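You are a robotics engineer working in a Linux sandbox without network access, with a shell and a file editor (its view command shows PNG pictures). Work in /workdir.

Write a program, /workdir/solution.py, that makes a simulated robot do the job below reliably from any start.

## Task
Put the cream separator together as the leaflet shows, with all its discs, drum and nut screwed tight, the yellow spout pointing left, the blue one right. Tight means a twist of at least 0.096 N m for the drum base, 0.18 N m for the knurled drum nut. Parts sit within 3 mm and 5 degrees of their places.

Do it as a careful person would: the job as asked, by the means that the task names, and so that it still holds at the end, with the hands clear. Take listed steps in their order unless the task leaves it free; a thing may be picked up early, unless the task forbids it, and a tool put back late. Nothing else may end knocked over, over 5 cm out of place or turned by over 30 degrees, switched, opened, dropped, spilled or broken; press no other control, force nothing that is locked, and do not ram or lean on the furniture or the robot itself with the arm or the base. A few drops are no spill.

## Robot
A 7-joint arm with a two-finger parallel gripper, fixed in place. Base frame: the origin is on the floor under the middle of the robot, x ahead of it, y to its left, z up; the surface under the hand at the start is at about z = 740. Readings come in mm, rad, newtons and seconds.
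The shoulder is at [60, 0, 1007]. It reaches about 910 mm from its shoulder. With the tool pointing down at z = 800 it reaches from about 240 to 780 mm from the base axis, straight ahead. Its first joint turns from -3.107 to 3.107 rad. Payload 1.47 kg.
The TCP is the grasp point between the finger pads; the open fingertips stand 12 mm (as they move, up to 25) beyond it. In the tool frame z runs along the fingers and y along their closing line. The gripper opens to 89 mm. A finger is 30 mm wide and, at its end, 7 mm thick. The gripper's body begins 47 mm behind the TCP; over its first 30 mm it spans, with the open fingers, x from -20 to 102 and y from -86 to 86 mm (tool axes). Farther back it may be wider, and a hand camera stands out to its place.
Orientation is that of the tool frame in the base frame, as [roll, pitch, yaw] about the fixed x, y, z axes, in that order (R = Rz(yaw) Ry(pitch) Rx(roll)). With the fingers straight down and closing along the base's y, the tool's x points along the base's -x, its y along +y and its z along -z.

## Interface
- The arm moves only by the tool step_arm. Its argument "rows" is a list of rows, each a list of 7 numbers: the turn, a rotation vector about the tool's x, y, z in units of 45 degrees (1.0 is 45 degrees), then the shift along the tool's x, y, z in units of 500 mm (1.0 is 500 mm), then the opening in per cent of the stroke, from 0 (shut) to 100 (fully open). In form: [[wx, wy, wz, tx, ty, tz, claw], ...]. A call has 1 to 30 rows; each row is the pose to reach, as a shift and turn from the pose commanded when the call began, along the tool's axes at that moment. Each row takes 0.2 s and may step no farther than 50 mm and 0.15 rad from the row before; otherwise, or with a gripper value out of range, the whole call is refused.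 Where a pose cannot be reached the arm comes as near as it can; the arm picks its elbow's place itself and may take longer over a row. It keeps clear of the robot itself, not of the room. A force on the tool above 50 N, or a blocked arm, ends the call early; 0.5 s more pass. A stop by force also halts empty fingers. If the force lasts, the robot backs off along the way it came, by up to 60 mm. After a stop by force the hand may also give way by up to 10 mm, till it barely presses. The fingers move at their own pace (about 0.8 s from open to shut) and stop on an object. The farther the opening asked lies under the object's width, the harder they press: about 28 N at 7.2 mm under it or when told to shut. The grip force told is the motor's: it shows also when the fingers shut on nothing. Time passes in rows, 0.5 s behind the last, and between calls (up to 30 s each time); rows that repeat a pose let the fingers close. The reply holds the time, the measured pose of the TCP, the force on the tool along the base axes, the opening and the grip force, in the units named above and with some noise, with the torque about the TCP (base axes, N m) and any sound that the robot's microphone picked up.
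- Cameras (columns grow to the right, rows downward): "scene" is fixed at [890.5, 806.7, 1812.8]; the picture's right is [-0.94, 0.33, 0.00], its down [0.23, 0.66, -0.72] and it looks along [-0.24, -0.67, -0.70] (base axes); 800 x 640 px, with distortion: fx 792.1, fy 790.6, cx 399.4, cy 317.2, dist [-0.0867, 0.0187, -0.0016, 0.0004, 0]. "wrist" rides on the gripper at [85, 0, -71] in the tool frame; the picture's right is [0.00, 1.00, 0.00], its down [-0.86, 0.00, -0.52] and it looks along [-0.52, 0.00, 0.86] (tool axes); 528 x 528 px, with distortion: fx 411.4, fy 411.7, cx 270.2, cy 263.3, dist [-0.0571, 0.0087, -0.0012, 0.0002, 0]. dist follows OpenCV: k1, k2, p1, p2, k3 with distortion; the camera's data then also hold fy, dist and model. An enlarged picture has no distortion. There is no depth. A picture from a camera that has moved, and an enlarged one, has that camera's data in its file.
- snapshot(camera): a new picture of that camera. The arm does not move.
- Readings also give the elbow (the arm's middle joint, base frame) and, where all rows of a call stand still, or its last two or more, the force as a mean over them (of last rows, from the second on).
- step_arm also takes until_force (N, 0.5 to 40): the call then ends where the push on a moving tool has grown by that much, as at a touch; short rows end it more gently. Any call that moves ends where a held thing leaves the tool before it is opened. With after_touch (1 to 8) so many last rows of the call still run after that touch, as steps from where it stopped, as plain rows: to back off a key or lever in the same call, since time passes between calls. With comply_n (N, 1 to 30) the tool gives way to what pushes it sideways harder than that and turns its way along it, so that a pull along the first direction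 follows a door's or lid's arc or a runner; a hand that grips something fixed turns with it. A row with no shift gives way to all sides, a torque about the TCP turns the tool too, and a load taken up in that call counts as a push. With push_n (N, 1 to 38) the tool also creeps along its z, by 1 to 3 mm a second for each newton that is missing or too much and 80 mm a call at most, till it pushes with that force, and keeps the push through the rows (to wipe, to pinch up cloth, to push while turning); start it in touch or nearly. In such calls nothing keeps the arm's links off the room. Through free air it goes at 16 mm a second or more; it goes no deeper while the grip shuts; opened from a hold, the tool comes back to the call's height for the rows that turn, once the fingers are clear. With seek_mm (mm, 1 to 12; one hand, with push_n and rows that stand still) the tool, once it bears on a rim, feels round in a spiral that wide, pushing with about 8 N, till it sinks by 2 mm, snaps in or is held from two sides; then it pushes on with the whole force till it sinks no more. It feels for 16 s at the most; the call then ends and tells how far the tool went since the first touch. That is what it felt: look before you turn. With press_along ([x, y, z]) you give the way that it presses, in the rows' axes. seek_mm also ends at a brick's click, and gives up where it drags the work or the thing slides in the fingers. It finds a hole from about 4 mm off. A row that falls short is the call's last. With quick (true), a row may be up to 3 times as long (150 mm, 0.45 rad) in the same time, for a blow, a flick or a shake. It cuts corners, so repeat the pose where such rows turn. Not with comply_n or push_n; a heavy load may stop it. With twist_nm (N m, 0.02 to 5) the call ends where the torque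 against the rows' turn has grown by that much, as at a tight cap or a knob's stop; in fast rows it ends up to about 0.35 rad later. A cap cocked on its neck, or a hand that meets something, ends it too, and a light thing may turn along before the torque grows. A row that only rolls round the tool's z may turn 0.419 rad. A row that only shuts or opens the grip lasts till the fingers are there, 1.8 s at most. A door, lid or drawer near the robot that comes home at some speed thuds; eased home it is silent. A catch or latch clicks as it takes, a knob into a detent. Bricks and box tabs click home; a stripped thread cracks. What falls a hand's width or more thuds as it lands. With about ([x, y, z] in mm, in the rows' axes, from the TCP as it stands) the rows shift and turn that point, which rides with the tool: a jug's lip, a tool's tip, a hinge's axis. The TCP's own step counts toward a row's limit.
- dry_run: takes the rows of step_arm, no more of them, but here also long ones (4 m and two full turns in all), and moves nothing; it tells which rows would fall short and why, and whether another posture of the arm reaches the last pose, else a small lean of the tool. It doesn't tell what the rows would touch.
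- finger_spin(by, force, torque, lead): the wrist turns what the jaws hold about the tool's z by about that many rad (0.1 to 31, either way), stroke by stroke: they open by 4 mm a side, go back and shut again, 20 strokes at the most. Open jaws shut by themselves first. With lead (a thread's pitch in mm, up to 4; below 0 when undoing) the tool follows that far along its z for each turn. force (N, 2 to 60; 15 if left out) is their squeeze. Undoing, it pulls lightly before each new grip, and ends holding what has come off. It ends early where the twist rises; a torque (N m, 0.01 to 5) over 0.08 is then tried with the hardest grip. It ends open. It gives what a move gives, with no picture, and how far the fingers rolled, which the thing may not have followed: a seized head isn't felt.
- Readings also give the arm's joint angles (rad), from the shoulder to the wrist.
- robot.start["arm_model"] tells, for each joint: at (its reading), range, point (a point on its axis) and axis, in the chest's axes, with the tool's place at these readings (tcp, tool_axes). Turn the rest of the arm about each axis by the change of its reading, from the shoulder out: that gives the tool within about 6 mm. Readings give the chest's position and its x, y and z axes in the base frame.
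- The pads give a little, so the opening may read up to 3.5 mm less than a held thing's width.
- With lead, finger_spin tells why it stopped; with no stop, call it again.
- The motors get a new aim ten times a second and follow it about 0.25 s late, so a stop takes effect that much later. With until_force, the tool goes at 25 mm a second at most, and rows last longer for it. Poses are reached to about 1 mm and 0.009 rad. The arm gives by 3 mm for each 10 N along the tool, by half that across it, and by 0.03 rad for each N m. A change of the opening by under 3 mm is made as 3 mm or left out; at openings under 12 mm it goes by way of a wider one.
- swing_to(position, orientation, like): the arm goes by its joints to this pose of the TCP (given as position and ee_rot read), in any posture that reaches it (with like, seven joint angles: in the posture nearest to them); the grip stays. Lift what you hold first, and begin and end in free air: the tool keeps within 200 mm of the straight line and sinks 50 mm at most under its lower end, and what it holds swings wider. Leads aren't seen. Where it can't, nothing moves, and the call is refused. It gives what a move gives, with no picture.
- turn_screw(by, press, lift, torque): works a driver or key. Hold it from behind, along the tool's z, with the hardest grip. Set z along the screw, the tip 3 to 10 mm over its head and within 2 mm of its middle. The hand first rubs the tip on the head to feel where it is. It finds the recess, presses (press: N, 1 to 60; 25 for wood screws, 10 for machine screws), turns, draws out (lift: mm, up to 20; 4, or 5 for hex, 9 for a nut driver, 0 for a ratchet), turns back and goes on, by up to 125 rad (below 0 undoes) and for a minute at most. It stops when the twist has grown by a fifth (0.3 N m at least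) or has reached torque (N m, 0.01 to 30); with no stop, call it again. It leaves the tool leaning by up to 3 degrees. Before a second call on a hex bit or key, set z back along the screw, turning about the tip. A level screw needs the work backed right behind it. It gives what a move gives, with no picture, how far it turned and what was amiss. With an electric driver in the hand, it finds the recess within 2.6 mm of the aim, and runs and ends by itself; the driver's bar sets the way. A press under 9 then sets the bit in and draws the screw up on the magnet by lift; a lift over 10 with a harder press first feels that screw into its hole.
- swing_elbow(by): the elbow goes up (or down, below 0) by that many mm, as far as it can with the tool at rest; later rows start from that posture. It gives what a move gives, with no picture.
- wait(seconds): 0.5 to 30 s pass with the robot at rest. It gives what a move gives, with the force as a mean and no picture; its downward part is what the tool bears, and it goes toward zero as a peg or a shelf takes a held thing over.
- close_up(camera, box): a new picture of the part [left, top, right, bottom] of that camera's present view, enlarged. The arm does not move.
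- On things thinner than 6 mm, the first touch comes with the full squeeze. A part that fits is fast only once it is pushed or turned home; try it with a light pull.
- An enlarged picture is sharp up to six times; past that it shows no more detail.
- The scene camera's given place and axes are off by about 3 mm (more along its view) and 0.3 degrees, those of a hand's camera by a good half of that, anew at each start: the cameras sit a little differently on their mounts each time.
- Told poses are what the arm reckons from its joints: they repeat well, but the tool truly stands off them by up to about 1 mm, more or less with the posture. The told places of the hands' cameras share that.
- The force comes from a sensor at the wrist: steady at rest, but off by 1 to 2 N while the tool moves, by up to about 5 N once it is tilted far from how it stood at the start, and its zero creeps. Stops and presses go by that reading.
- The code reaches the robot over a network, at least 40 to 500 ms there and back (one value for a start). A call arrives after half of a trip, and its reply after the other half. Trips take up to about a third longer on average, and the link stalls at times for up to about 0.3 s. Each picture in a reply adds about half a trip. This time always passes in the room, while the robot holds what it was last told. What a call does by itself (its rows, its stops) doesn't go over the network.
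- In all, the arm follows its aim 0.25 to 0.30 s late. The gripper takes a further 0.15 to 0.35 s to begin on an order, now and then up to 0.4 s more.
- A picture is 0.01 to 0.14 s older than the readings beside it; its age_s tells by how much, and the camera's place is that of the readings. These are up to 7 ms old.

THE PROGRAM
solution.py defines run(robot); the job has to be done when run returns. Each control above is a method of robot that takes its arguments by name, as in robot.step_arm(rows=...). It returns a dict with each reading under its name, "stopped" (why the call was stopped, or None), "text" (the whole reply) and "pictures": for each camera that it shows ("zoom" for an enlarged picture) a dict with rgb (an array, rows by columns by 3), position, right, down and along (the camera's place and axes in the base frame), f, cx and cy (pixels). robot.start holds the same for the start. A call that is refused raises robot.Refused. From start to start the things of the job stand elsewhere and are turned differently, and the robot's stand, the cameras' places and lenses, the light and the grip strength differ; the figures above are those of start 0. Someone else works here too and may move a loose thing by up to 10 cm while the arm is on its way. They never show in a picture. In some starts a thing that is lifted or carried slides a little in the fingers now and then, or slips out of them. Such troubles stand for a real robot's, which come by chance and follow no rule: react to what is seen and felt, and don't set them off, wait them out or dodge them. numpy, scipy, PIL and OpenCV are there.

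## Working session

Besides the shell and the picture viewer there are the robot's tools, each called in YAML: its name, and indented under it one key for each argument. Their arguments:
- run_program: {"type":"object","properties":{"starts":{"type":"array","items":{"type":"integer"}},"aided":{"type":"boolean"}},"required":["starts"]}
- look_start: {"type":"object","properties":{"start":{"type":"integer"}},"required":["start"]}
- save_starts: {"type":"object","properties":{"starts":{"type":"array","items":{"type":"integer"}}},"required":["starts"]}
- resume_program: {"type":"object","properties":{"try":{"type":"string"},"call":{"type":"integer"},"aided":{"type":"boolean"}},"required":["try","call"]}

Start 0 reads:
clock: 0.0
position: [391.7, -14.3, 1062.9]
ee_rot: [3.138, 0.0, -3.14]
contact_force: [0.0, 0.0, 0.0]
ft_torque: [0.0, 0.0, 0.0]
finger_gap: 88.8
finger_force: 0.1
joint angles: [1.422, -1.077, -0.838, 2.164, -0.733, 1.792, -2.403]
elbow: [63.1, -244.1, 1177.1]
chest position: [0.0, -0.0, 1006.8]
chest axes: [[1.0, 0.0, 0.0], [0.0, 1.0, 0.0], [0.0, 0.0, 1.0]]
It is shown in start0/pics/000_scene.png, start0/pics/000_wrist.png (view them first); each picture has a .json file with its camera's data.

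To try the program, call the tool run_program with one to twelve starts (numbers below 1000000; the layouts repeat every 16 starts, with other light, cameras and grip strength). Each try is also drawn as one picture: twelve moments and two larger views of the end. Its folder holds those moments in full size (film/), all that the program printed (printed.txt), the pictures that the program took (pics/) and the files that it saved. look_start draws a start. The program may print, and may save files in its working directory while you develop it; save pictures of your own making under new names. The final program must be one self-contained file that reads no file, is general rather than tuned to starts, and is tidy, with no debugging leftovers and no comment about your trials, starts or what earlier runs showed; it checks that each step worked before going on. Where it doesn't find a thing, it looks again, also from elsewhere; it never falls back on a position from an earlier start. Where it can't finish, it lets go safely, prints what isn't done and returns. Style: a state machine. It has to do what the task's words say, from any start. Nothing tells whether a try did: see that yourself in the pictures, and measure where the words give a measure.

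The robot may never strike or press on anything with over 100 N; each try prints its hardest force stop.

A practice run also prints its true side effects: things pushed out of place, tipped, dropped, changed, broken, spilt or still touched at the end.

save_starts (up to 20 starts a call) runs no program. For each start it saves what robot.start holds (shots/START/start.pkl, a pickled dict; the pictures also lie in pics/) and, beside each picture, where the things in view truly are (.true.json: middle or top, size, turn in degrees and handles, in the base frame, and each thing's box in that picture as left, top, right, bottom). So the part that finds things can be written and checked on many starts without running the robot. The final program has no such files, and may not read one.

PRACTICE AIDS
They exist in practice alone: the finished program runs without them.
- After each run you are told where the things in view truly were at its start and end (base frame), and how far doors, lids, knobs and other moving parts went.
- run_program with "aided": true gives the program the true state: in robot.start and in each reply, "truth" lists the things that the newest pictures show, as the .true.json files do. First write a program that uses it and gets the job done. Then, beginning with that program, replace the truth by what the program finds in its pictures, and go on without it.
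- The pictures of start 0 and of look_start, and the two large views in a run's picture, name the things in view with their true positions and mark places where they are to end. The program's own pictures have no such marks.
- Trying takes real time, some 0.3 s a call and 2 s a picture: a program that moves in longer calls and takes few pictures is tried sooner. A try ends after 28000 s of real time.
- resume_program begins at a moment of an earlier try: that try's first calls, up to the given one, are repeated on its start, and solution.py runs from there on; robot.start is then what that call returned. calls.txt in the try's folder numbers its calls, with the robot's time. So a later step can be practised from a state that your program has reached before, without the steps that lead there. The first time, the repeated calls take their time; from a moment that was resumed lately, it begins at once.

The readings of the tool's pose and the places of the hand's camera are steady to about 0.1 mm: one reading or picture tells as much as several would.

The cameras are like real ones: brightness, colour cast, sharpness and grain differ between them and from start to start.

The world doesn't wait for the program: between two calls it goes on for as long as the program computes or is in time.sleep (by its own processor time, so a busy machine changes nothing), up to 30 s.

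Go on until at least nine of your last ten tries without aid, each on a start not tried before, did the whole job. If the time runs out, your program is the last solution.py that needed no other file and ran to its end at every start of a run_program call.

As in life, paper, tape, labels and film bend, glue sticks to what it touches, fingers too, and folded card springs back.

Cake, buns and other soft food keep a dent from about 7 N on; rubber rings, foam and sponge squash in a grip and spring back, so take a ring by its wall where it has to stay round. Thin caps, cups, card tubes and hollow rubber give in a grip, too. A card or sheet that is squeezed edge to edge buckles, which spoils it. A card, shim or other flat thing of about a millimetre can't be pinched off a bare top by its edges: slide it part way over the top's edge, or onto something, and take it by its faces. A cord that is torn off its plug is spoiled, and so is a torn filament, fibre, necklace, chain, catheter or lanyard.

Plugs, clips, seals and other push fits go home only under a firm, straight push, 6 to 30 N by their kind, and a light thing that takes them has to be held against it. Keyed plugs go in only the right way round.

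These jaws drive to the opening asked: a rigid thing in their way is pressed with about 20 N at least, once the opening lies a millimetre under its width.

```bash
cd /workdir && ls -laR . | head -60 && cat start0/pics/*.json
```

```text
.:
total 16
drwxr-xr-x  4 agent agent 4096 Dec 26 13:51 .
drwxr-xr-x 22 root  root  4096 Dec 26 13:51 ..
drwxr-xr-x  2 agent agent 4096 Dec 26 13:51 pics
drwxr-xr-x  3 agent agent 4096 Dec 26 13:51 start0

./pics:
total 8
drwxr-xr-x 2 agent agent 4096 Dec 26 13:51 .
drwxr-xr-x 4 agent agent 4096 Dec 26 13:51 ..

./start0:
total 12
drwxr-xr-x 3 agent agent 4096 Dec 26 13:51 .
drwxr-xr-x 4 agent agent 4096 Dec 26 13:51 ..
drwxr-xr-x 2 agent agent 4096 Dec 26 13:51 pics

./start0/pics:
total 1100
drwxr-xr-x 2 agent agent   4096 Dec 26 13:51 .
drwxr-xr-x 3 agent agent   4096 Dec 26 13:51 ..
-rw-r--r-- 1 agent agent    275 Jan  1  1970 000_scene.json
-rw-r--r-- 1 agent agent 712673 Jan  1  1970 000_scene.png
-rw-r--r-- 1 agent agent    273 Jan  1  1970 000_wrist.json
-rw-r--r-- 1 agent agent 393963 Jan  1  1970 000_wrist.png
{"position": [890.5, 806.7, 1812.8], "right": [-0.9429, 0.3331, 0.0], "down": [0.2328, 0.6591, -0.7151], "along": [-0.2382, -0.6742, -0.6991], "f": 792.1, "cx": 399.4, "cy": 317.2, "fy": 790.6, "dist": [-0.0867, 0.0187, -0.0016, 0.0004, 0], "model": "radial", "age_s": 0.081}{"position": [306.7, -14.0, 1132.6], "right": [-0.0016, 1.0, 0.0044], "down": [0.8559, -0.0009, 0.5172], "along": [0.5172, 0.0046, -0.8559], "f": 411.4, "cx": 270.2, "cy": 263.3, "fy": 411.7, "dist": [-0.0571, 0.0087, -0.0012, 0.0002, 0], "model": "radial", "age_s": 0.054}
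```

View /workdir/start0/pics/000_scene.png

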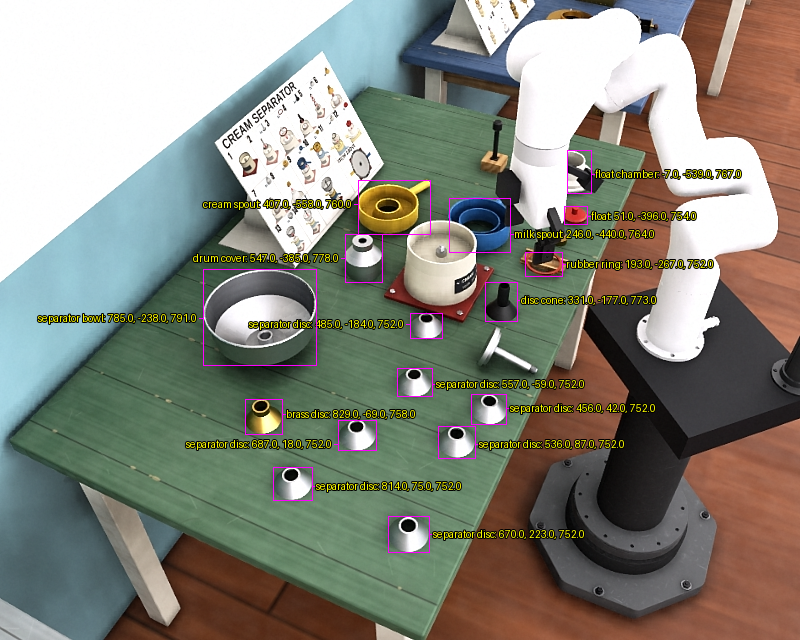

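View /workdir/start0/pics/000_wrist.png

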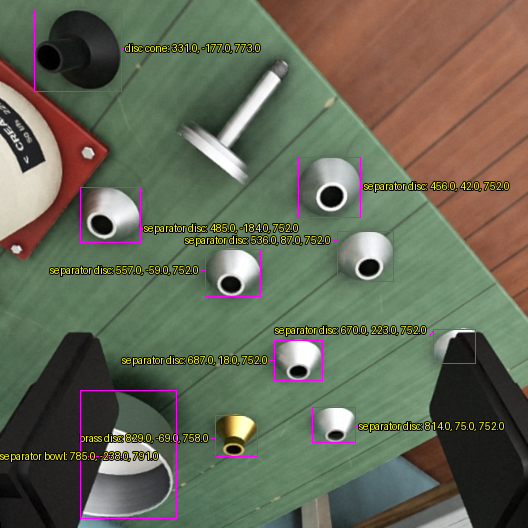

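save_starts:
  starts: [0,1,2,3,4,5,6,7,8,9,10,11,12,13,14,15]

```text
shots/0: start.pkl, pics/000_scene.true.json, pics/000_wrist.true.json
shots/1: start.pkl, pics/000_scene.true.json, pics/000_wrist.true.json
shots/2: start.pkl, pics/000_scene.true.json, pics/000_wrist.true.json
shots/3: start.pkl, pics/000_scene.true.json, pics/000_wrist.true.json
shots/4: start.pkl, pics/000_scene.true.json, pics/000_wrist.true.json
shots/5: start.pkl, pics/000_scene.true.json, pics/000_wrist.true.json
shots/6: start.pkl, pics/000_scene.true.json, pics/000_wrist.true.json
shots/7: start.pkl, pics/000_scene.true.json, pics/000_wrist.true.json
shots/8: start.pkl, pics/000_scene.true.json, pics/000_wrist.true.json
shots/9: start.pkl, pics/000_scene.true.json, pics/000_wrist.true.json
shots/10: start.pkl, pics/000_scene.true.json, pics/000_wrist.true.json
shots/11: start.pkl, pics/000_scene.true.json, pics/000_wrist.true.json
shots/12: start.pkl, pics/000_scene.true.json, pics/000_wrist.true.json
shots/13: start.pkl, pics/000_scene.true.json, pics/000_wrist.true.json
shots/14: start.pkl, pics/000_scene.true.json, pics/000_wrist.true.json
shots/15: start.pkl, pics/000_scene.true.json, pics/000_wrist.true.json
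```

```bash
cd /workdir && cat > solution.py <<'EOF'
import numpy as np
def run(robot):
    s = robot.start
    for k,v in s.items():
        if k!='pictures': print(k, v)
    print([m for m in dir(robot) if not m.startswith('_')])
    for box in ([205,45,395,270],[210,50,310,170],[280,50,390,170],[220,150,330,270],[290,130,390,230],[350,170,520,330],[470,110,600,290],[190,230,400,370],[460,270,560,380]):
        r = robot.close_up(camera='scene', box=box)
        print(r['text'])
        print({k:(v if k!='rgb' else v.shape) for k,v in r['pictures']['zoom'].items()})
EOF
python3 -c "import cv2, scipy, numpy, sys; print(cv2.__version__, scipy.__version__, numpy.__version__, sys.version)"; nproc; free -g
```

```text
4.12.0 1.16.1 2.3.5 3.13.15 (main, Aug  5 2026, 12:25:43) [GCC 15.3.0]
2
               total        used        free      shared  buff/cache   available
Mem:               3           0           3           0           0           3
Swap:              0           0           0
```

run_program:
  starts: [0]
  aided: true

```text
start 0: the program ran to its end; ended at 3 s after 9 calls; force stops 0; side effects: none; picture: runs/002_start0/film.png
truly, at the start (base frame, mm): rubber ring middle [193.0, -267.0, 752.0], turned -135.0 degrees; disc cone middle [331.0, -177.0, 773.0], turned -128.0 degrees; separator disc middle [456.0, 42.0, 752.0], turned -145.0 degrees; separator disc middle [536.0, 87.0, 752.0], turned -138.0 degrees; separator disc middle [670.0, 223.0, 752.0], turned -102.0 degrees; separator disc middle [485.0, -184.0, 752.0], turned -97.0 degrees; separator disc middle [687.0, 18.0, 752.0], turned -36.0 degrees; separator disc middle [814.0, 75.0, 752.0], turned -81.0 degrees; separator disc middle [557.0, -59.0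, 752.0], turned 8.0 degrees; brass disc middle [829.0, -69.0, 758.0], turned -132.0 degrees; drum cover middle [547.0, -385.0, 778.0], turned 102.0 degrees; milk spout middle [246.0, -440.0, 764.0], turned -139.0 degrees; cream spout middle [407.0, -558.0, 760.0], turned -148.0 degrees; float chamber middle [-7.0, -539.0, 767.0], turned -7.0 degrees; float middle [51.0, -396.0, 754.0], turned -148.0 degrees; separator bowl middle [785.0, -238.0, 791.0], turned 44.0 degrees
truly, at the end (base frame, mm): rubber ring middle [193.0, -267.0, 752.0], turned -135.0 degrees; disc cone middle [331.0, -177.0, 773.0], turned -128.0 degrees; separator disc middle [456.0, 42.0, 752.0], turned -145.0 degrees; separator disc middle [536.0, 87.0, 752.0], turned -138.0 degrees; separator disc middle [670.0, 223.0, 752.0], turned -102.0 degrees; separator disc middle [485.0, -184.0, 752.0], turned -97.0 degrees; separator disc middle [687.0, 18.0, 752.0], turned -36.0 degrees; separator disc middle [814.0, 75.0, 752.0], turned -81.0 degrees; separator disc middle [557.0, -59.0, 752.0], turned 8.0 degrees; brass disc middle [829.0, -69.0, 758.0], turned -132.0 degrees; drum cover middle [547.0, -385.0, 778.0], turned 102.0 degrees; milk spout middle [246.0, -440.0, 764.0], turned -139.0 degrees; cream spout middle [407.0, -558.0, 760.0], turned -148.0 degrees; float chamber middle [-7.0, -539.0, 767.0], turned -7.0 degrees; float middle [51.0, -396.0, 754.0], turned -148.0 degrees; separator bowl middle [785.0, -238.0, 791.0], turned 44.0 degrees
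12.6, 'cx': 681.7, 'cy': 772.0, 'age_s': 0.087, 'rgb': (640, 800, 3)}
5.19 times; it has an f, cx and cy of its own
{'position': array([ 890.5,  806.7, 1812.8]), 'right': array([-0.9429,  0.3331,  0.    ]), 'down': array([ 0.2328,  0.6591, -0.7151]), 'along': array([-0.2382, -0.6742, -0.6991]), 'f': 4110.8, 'cx': 1131.3, 'cy': 1407.4, 'age_s': 0.093, 'rgb': (640, 800, 3)}
5.22 times; it has an f, cx and cy of its own
{'position': array([ 890.5,  806.7, 1812.8]), 'right': array([-0.9429,  0.3331,  0.    ]), 'down': array([ 0.2328,  0.6591, -0.7151]), 'along': array([-0.2382, -0.6742, -0.6991]), 'f': 4133.6, 'cx': 739.7, 'cy': 1411.3, 'age_s': 0.089, 'rgb': (640, 800, 3)}
5.27 times; it has an f, cx and cy of its own
{'position': array([ 890.5,  806.7, 1812.8]), 'right': array([-0.9429,  0.3331,  0.    ]), 'down': array([ 0.2328,  0.6591, -0.7151]), 'along': array([-0.2382, -0.6742, -0.6991]), 'f': 4174.1, 'cx': 1059.4, 'cy': 889.1, 'age_s': 0.085, 'rgb': (640, 800, 3)}
6.33 times; it has an f, cx and cy of its own
{'position': array([ 890.5,  806.7, 1812.8]), 'right': array([-0.9429,  0.3331,  0.    ]), 'down': array([ 0.2328,  0.6591, -0.7151]), 'along': array([-0.2382, -0.6742, -0.6991]), 'f': 5013.1, 'cx': 778.1, 'cy': 1193.3, 'age_s': 0.091, 'rgb': (640, 800, 3)}
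3.98 times; it has an f, cx and cy of its own
{'position': array([ 890.5,  806.7, 1812.8]), 'right': array([-0.9429,  0.3331,  0.    ]), 'down': array([ 0.2328,  0.6591, -0.7151]), 'along': array([-0.2382, -0.6742, -0.6991]), 'f': 3150.4, 'cx': 257.7, 'cy': 588.9, 'age_s': 0.106, 'rgb': (640, 800, 3)}
3.51 times; it has an f, cx and cy of its own
{'position': array([ 890.5,  806.7, 1812.8]), 'right': array([-0.9429,  0.3331,  0.    ]), 'down': array([ 0.2328,  0.6591, -0.7151]), 'along': array([-0.2382, -0.6742, -0.6991]), 'f': 2780.2, 'cx': -79.8, 'cy': 735.4, 'age_s': 0.102, 'rgb': (640, 800, 3)}
3.78 times; it has an f, cx and cy of its own
{'position': array([ 890.5,  806.7, 1812.8]), 'right': array([-0.9429,  0.3331,  0.    ]), 'down': array([ 0.2328,  0.6591, -0.7151]), 'along': array([-0.2382, -0.6742, -0.6991]), 'f': 2995.9, 'cx': 797.7, 'cy': 385.2, 'age_s': 0.108, 'rgb': (640, 800, 3)}
5.78 times; it has an f, cx and cy of its own
{'position': array([ 890.5,  806.7, 1812.8]), 'right': array([-0.9429,  0.3331,  0.    ]), 'down': array([ 0.2328,  0.6591, -0.7151]), 'along': array([-0.2382, -0.6742, -0.6991]), 'f': 4581.6, 'cx': -241.9, 'cy': 273.9, 'age_s': 0.047, 'rgb': (640, 800, 3)}
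```

```bash
cd /workdir && ls -R runs | head -60; head -c 7000 runs/002_start0/printed.txt; cat shots/0/pics/000_scene.true.json
```

```text
runs:
002_start0

runs/002_start0:
calls.txt
film
film.png
pics
printed.txt
solution.py

runs/002_start0/film:
00_0s.png
01_0s.png
02_0s.png
03_0s.png
04_0s.png
05_0s.png
06_3s.png
07_3s.png
08_3s.png
09_3s.png
10_3s.png
11_3s.png

runs/002_start0/pics:
000_scene.json
000_scene.png
000_wrist.json
000_wrist.png
001_zoom.json
001_zoom.png
002_zoom.json
002_zoom.png
003_zoom.json
003_zoom.png
004_zoom.json
004_zoom.png
005_zoom.json
005_zoom.png
006_zoom.json
006_zoom.png
007_zoom.json
007_zoom.png
008_zoom.json
008_zoom.png
009_zoom.json
009_zoom.png
stopped None
text clock: 0.0
position: [391.7, -14.3, 1062.9]
ee_rot: [3.138, 0.0, -3.14]
contact_force: [0.0, 0.0, 0.0]
ft_torque: [0.0, 0.0, 0.0]
finger_gap: 88.8
finger_force: 0.1
joint angles: [1.422, -1.077, -0.838, 2.164, -0.733, 1.792, -2.403]
elbow: [63.1, -244.1, 1177.1]
chest position: [0.0, -0.0, 1006.8]
chest axes: [[1.0, 0.0, 0.0], [0.0, 1.0, 0.0], [0.0, 0.0, 1.0]]
clock 0.0
position [391.7, -14.3, 1062.9]
ee_rot [3.138, 0.0, -3.14]
contact_force [0.0, 0.0, 0.0]
ft_torque [0.0, 0.0, 0.0]
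finger_gap 88.8
finger_force 0.1
joint angles [1.422, -1.077, -0.838, 2.164, -0.733, 1.792, -2.403]
elbow [63.1, -244.1, 1177.1]
chest position [0.0, -0.0, 1006.8]
chest axes [[1.0, 0.0, 0.0], [0.0, 1.0, 0.0], [0.0, 0.0, 1.0]]
truth [{'name': 'rubber ring', 'centre': [193.0, -267.0, 752.0], 'size': [76.0, 76.0, 4.0], 'yaw': -135.0, 'tilt': 0, 'foot_top_z': [750.0, 754.0]}, {'name': 'disc cone', 'centre': [331.0, -177.0, 773.0], 'size': [62.0, 62.0, 66.0], 'yaw': -128.0, 'tilt': 0, 'foot_top_z': [740.0, 806.0]}, {'name': 'separator disc', 'centre': [456.0, 42.0, 752.0], 'size': [62.0, 62.0, 24.0], 'yaw': -145.0, 'tilt': 0, 'foot_top_z': [740.0, 763.0]}, {'name': 'separator disc', 'centre': [536.0, 87.0, 752.0], 'size': [62.0, 62.0, 24.0], 'yaw': -138.0, 'tilt': 0, 'foot_top_z': [740.0, 763.0]}, {'name': 'separator disc', 'centre': [670.0, 223.0, 752.0], 'size': [62.0, 62.0, 24.0], 'yaw': -102.0, 'tilt': 0, 'foot_top_z': [740.0, 763.0]}, {'name': 'separator disc', 'centre': [485.0, -184.0, 752.0], 'size': [62.0, 62.0, 24.0], 'yaw': -97.0, 'tilt': 0, 'foot_top_z': [740.0, 763.0]}, {'name': 'separator disc', 'centre': [687.0, 18.0, 752.0], 'size': [62.0, 62.0, 24.0], 'yaw': -36.0, 'tilt': 0, 'foot_top_z': [740.0, 763.0]}, {'name': 'separator disc', 'centre': [814.0, 75.0, 752.0], 'size': [62.0, 62.0, 24.0], 'yaw': -81.0, 'tilt': 0, 'foot_top_z': [740.0, 763.0]}, {'name': 'separator disc', 'centre': [557.0, -59.0, 752.0], 'size': [62.0, 62.0, 24.0], 'yaw': 8.0, 'tilt': 0, 'foot_top_z': [740.0, 763.0]}, {'name': 'brass disc', 'centre': [829.0, -69.0, 758.0], 'size': [62.0, 62.0, 36.0], 'yaw': -132.0, 'tilt': 0, 'foot_top_z': [740.0, 775.0]}, {'name': 'drum cover', 'centre': [547.0, -385.0, 778.0], 'size': [75.0, 75.0, 77.0], 'yaw': 102.0, 'tilt': 0, 'foot_top_z': [740.0, 817.0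]}, {'name': 'milk spout', 'centre': [246.0, -440.0, 764.0], 'size': [213.0, 133.0, 49.0], 'yaw': -139.0, 'tilt': 0, 'foot_top_z': [740.0, 789.0]}, {'name': 'cream spout', 'centre': [407.0, -558.0, 760.0], 'size': [213.0, 133.0, 41.0], 'yaw': -148.0, 'tilt': 0, 'foot_top_z': [740.0, 781.0]}, {'name': 'float chamber', 'centre': [-7.0, -539.0, 767.0], 'size': [133.0, 133.0, 54.0], 'yaw': -7.0, 'tilt': 0, 'foot_top_z': [740.0, 794.0]}, {'name': 'float', 'centre': [51.0, -396.0, 754.0], 'size': [56.0, 56.0, 28.0], 'yaw': -148.0, 'tilt': 0, 'foot_top_z': [740.0, 768.0]}, {'name': 'separator bowl', 'centre': [785.0, -238.0, 791.0], 'size': [200.0, 200.0, 102.0], 'yaw': 44.0, 'tilt': 0, 'foot_top_z': [740.0, 842.0]}]
arm_model {'at': [1.42332, -1.07617, -0.83793, 2.16403, -0.73304, 1.79298, -2.40314], 'range': [[-3.05433, 3.05433], [-2.02458, 2.05949], [-3.05433, 3.05433], [-0.05236, 3.15905], [-3.05433, 3.05433], [-1.65806, 3.10669], [-3.05433, 3.05433]], 'point': [[60.0, 0.0, 0.0], [60.0, 0.0, 0.0], [22.1, -255.1, 139.1], [63.1, -244.3, 170.0], [335.5, -66.5, 302.3], [335.5, -66.5, 302.3], [391.7, -15.0, 205.5]], 'axis': [[0.0, 0.0, 1.0], [-0.9891, 0.147, 0.0], [-0.1294, -0.8706, 0.4747], [-0.6098, 0.4474, 0.6542], [0.7206, 0.6566, 0.2227], [-0.6739, 0.7388, 0.0025], [0.0001, 0.0035, -1.0]], 'slides': [False, False, False, False, False, False, False], 'tcp': [391.7, -14.4, 55.7], 'tool_axes': [[-1.0, -0.0011, -0.0001], [-0.0011, 1.0, 0.0035], [0.0001, 0.0035, -1.0]]}
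['Refused', 'start']
2.79 times; it has an f, cx and cy of its own
{'position': array([ 890.5,  806.7, 1812.8]), 'right': array([-0.9429,  0.3331,  0.    ]), 'down': array([ 0.2328,  0.6591, -0.7151]), 'along': array([-0.2382, -0.6742, -0.6991]), 'f': 2212.6, 'cx': 681.7, 'cy': 772.0, 'age_s': 0.087, 'rgb': (640, 800, 3)}
5.19 times; it has an f, cx and cy of its own
{'position': array([ 890.5,  806.7, 1812.8]), 'right': array([-0.9429,  0.3331,  0.    ]), 'down': array([ 0.2328,  0.6591, -0.7151]), 'along': array([-0.2382, -0.6742, -0.6991]), 'f': 4110.8, 'cx': 1131.3, 'cy': 1407.4, 'age_s': 0.093, 'rgb': (640, 800, 3)}
5.22 times; it has an f, cx and cy of its own
{'position': array([ 890.5,  806.7, 1812.8]), 'right': array([-0.9429,  0.3331,  0.    ]), 'down': array([ 0.2328,  0.6591, -0.7151]), 'along': array([-0.2382, -0.6742, -0.6991]), 'f': 4133.6, 'cx': 739.7, 'cy': 1411.3, 'age_s': 0.089, 'rgb': (640, 800, 3)}
5.27 times; it has an f, cx and cy of its own
{'position': array([ 890.5,  806.7, 1812.8]), 'right': array([-0.9429,  0.3331,  0.    ]), 'down': array([ 0.2328,  0.6591, -0.7151]), 'along': array([-0.2382, -0.6742, -0.6991]), 'f': 4174.1, 'cx': 1059.4, 'cy': 889.1, 'age_s': 0.085, 'rgb': (640, 800, 3)}
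6.33 times; it has an f, cx and cy of its own
{'position': array([ 890.5,  806.7, 1812.8]), 'right': array([-0.9429,  0.3331,  0.    ]), 'down': array([ 0.2328,  0.6591, -0.7151]), 'along': array([-0.2382, -0.6742, -0.6991]), 'f': 5013.1, 'cx': 778.1, 'cy': 1193.3, 'age_s': 0.091, 'rgb': (640, 800, 3)}
3.98 times; it has an f, cx and cy of its own
{'position': array([ 890.5,  806.7, 1812.8]), 'right': array([-0.9429,  0.3331,  0.    ]), 'down': array([ 0.2328,  0.6591, -0.7151]), 'along': array([-0.2382, -0.6742, -0.6991]), 'f': 3150.4, 'cx': 257.7, 'cy': 588.9, 'age_s': 0.106, 'rgb': (640, 800, 3)}
3.51 times; it has an f, cx and cy of its own
{'position': array([ 890.5,  806.7, 1812.8]), 'right': array([-0.9429,  0.3331,  0.    ]), 'down': array([ 0.2328,  0.6591, -0.7151]), 'along': array([-0.2382, -0.6742, -0.6991]), 'f': 2780.2, 'cx': -79.8, 'cy': 735.4, 'age_s': 0.102, 'rgb': (640, 800, 3)}
3.78 times; it has an f, cx and cy of its own
{'position': array([ 890.5,  806.7, 1812.8]), 'right': array([-0.9429,  0.3331,  0.    ]), 'down': array([ 0.2328,  0.6591, -0.7151]), 'along': array([-0.2382, -0.6742, -0.6991]), 'f': 2995.9, 'cx': 797.7, 'cy': 385.2, 'age_s': 0.108, 'rgb': (640, 800, 3)}
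5.78 times; it has an f, cx and cy of its own
{'position': array([ 890.5,  806.7, 1812.8]), 'right': array([-0.9429,  0.3331,  0.    ]), 'down': array([ 0.2328,  0.6591, -0.7151]), 'along': array([-0.2382, -0.6742, -0.6991]), 'f': 4581.6, 'cx': -241.9, 'cy': 273.9, 'age_s': 0.047, 'rgb': (640, 800, 3)}
{"time_s": 0.0, "things": [{"name": "rubber ring", "centre": [193.0, -267.0, 752.0], "size": [76.0, 76.0, 4.0], "yaw": -135.0, "tilt": 0, "foot_top_z": [750.0, 754.0], "box": [525, 252, 562, 276]}, {"name": "disc cone", "centre": [331.0, -177.0, 773.0], "size": [62.0, 62.0, 66.0], "yaw": -128.0, "tilt": 0, "foot_top_z": [740.0, 806.0], "box": [485, 282, 517, 321]}, {"name": "separator disc", "centre": [456.0, 42.0, 752.0], "size": [62.0, 62.0, 24.0], "yaw": -145.0, "tilt": 0, "foot_top_z": [740.0, 763.0], "box": [471, 394, 506, 424]}, {"name": "separator disc", "centre": [536.0, 87.0, 752.0], "size": [62.0, 62.0, 24.0], "yaw": -138.0, "tilt": 0, "foot_top_z": [740.0, 763.0], "box": [438, 426, 475, 458]}, {"name": "separator disc", "centre": [670.0, 223.0, 752.0], "size": [62.0, 62.0, 24.0], "yaw": -102.0, "tilt": 0, "foot_top_z": [740.0, 763.0], "box": [388, 516, 429, 552]}, {"name": "separator disc", "centre": [485.0, -184.0, 752.0], "size": [62.0, 62.0, 24.0], "yaw": -97.0, "tilt": 0, "foot_top_z": [740.0, 763.0], "box": [410, 313, 442, 338]}, {"name": "separator disc", "centre": [687.0, 18.0, 752.0], "size": [62.0, 62.0, 24.0], "yaw": -36.0, "tilt": 0, "foot_top_z": [740.0, 763.0], "box": [338, 420, 376, 450]}, {"name": "separator disc", "centre": [814.0, 75.0, 752.0], "size": [62.0, 62.0, 24.0], "yaw": -81.0, "tilt": 0, "foot_top_z": [740.0, 763.0], "box": [273, 467, 312, 500]}, {"name": "separator disc", "centre": [557.0, -59.0, 752.0], "size": [62.0, 62.0, 24.0], "yaw":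 8.0, "tilt": 0, "foot_top_z": [740.0, 763.0], "box": [397, 368, 432, 396]}, {"name": "brass disc", "centre": [829.0, -69.0, 758.0], "size": [62.0, 62.0, 36.0], "yaw": -132.0, "tilt": 0, "foot_top_z": [740.0, 775.0], "box": [245, 399, 282, 434]}, {"name": "drum cover", "centre": [547.0, -385.0, 778.0], "size": [75.0, 75.0, 77.0], "yaw": 102.0, "tilt": 0, "foot_top_z": [740.0, 817.0], "box": [345, 234, 382, 282]}, {"name": "milk spout", "centre": [246.0, -440.0, 764.0], "size": [213.0, 133.0, 49.0], "yaw": -139.0, "tilt": 0, "foot_top_z": [740.0, 789.0], "box": [449, 198, 510, 252]}, {"name": "cream spout", "centre": [407.0, -558.0, 760.0], "size": [213.0, 133.0, 41.0], "yaw": -148.0, "tilt": 0, "foot_top_z": [740.0, 781.0], "box": [358, 180, 430, 234]}, {"name": "float chamber", "centre": [-7.0, -539.0, 767.0], "size": [133.0, 133.0, 54.0], "yaw": -7.0, "tilt": 0, "foot_top_z": [740.0, 794.0], "box": [567, 150, 591, 193]}, {"name": "float", "centre": [51.0, -396.0, 754.0], "size": [56.0, 56.0, 28.0], "yaw": -148.0, "tilt": 0, "foot_top_z": [740.0, 768.0], "box": [564, 206, 587, 224]}, {"name": "separator bowl", "centre": [785.0, -238.0, 791.0], "size": [200.0, 200.0, 102.0], "yaw": 44.0, "tilt": 0, "foot_top_z": [740.0, 842.0], "box": [203, 269, 316, 365]}]}
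```

View /workdir/runs/002_start0/pics/001_zoom.png

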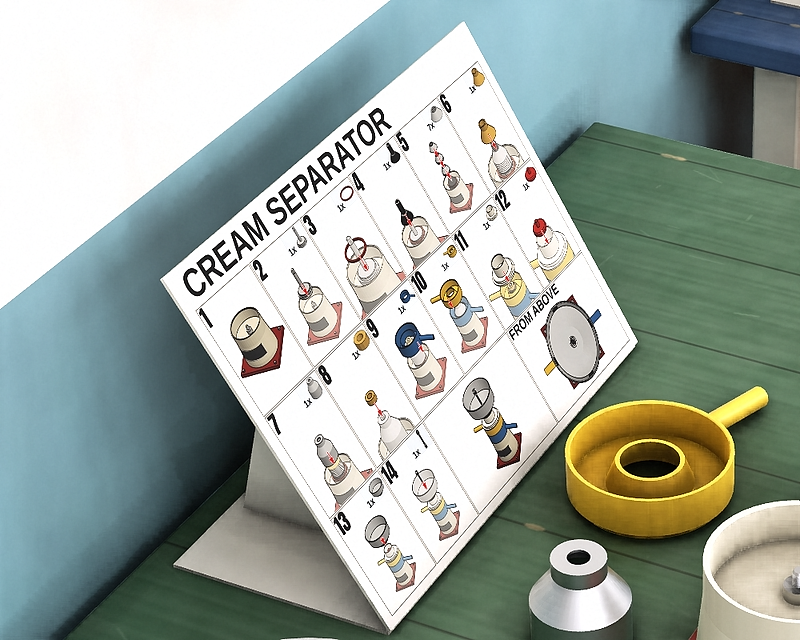

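View /workdir/runs/002_start0/pics/006_zoom.png

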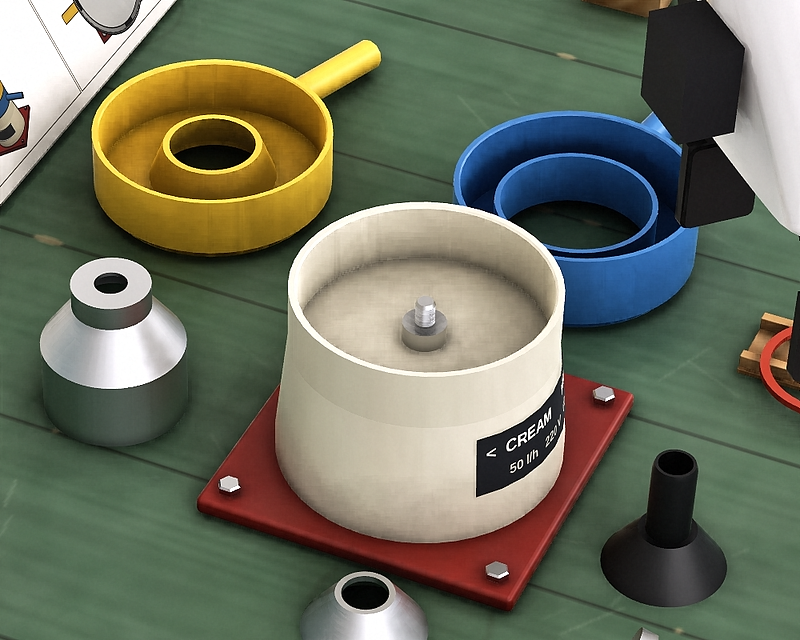

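View /workdir/runs/002_start0/pics/007_zoom.png

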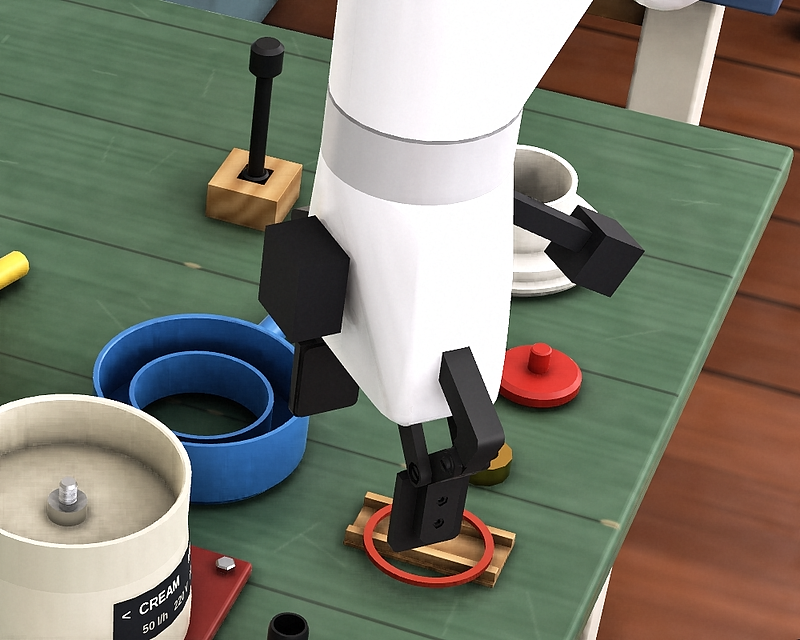

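View /workdir/runs/002_start0/film.png

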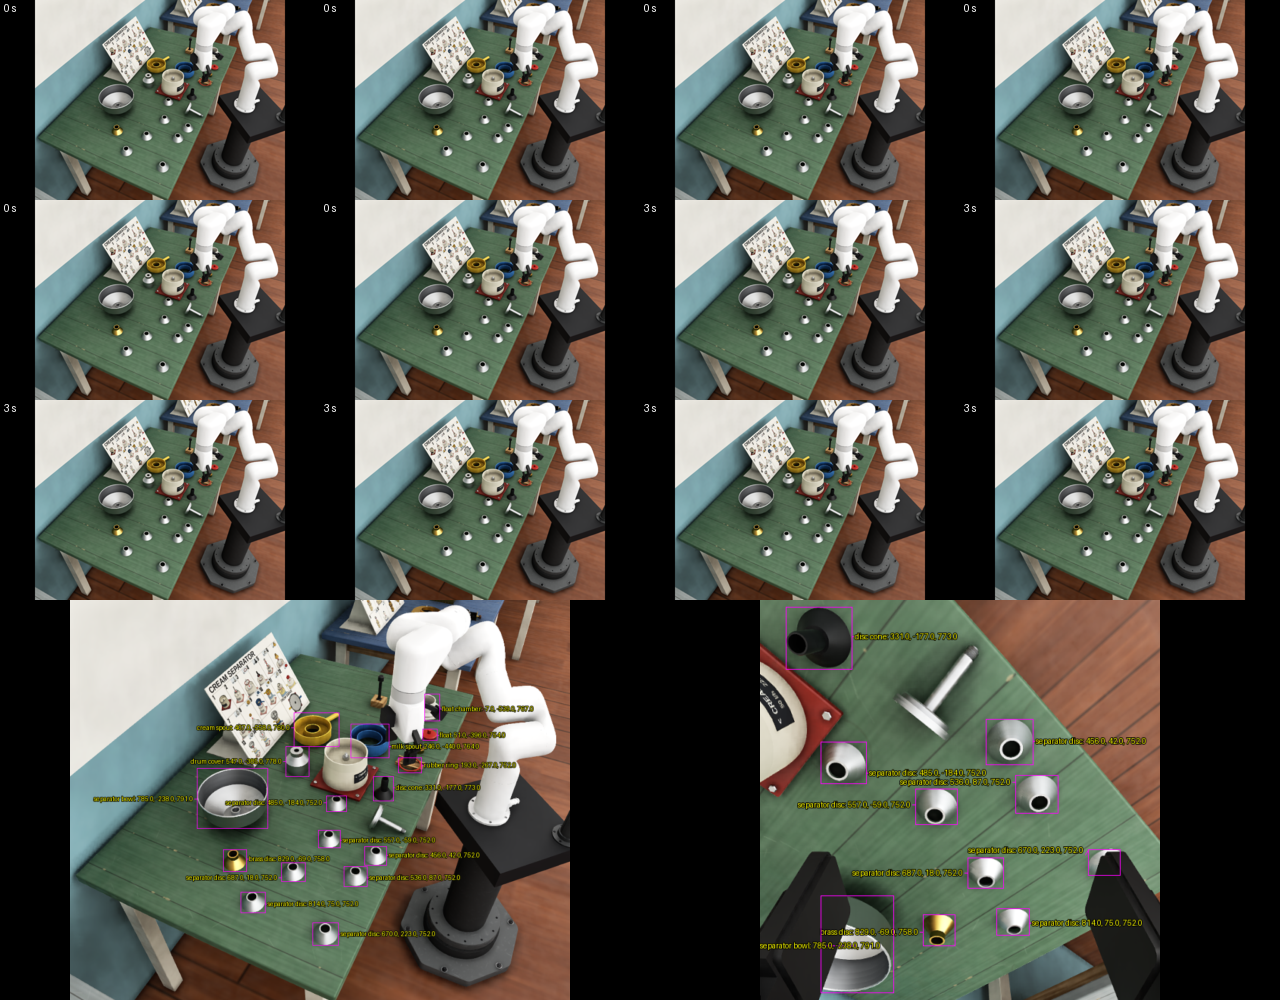

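```bash
cd /workdir && ls shots/1 shots/1/pics && cat > mont.py <<'EOF'
import sys, cv2, numpy as np
def mont(files, out, cols, scale=1.0):
    ims=[cv2.imread(f) for f in files]
    ims=[cv2.resize(i,None,fx=scale,fy=scale,interpolation=cv2.INTER_AREA) if scale!=1 else i for i in ims]
    h=max(i.shape[0] for i in ims); w=max(i.shape[1] for i in ims)
    rows=(len(ims)+cols-1)//cols
    M=np.zeros((rows*h,cols*w,3),np.uint8)
    for k,i in enumerate(ims):
        y,x=(k//cols)*h,(k%cols)*w
        M[y:y+i.shape[0],x:x+i.shape[1]]=i
        lab='/'.join(files[k].split('/')[-3:]).replace('/pics','').replace('.png','')[-28:]
        cv2.putText(M,lab,(x+3,y+14),0,0.45,(0,0,0),3); cv2.putText(M,lab,(x+3,y+14),0,0.45,(0,255,255),1)
    cv2.imwrite(out,M)
if __name__=='__main__':
    mont(sys.argv[4:],sys.argv[1],int(sys.argv[2]),float(sys.argv[3]))
EOF
mkdir -p v; python3 mont.py v/a.png 2 1 shots/{1,2,3,4}/pics/000_scene.png; python3 mont.py v/b.png 2 1 shots/{5,6,7,8}/pics/000_scene.png; python3 mont.py v/c.png 2 1 shots/{9,10,11,12}/pics/000_scene.png; python3 mont.py v/d.png 2 1 shots/{13,14,15,0}/pics/000_scene.png
```

```text
shots/1:
pics
start.pkl

shots/1/pics:
000_scene.json
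000_scene.png
000_scene.true.json
000_wrist.json
000_wrist.png
000_wrist.true.json
```

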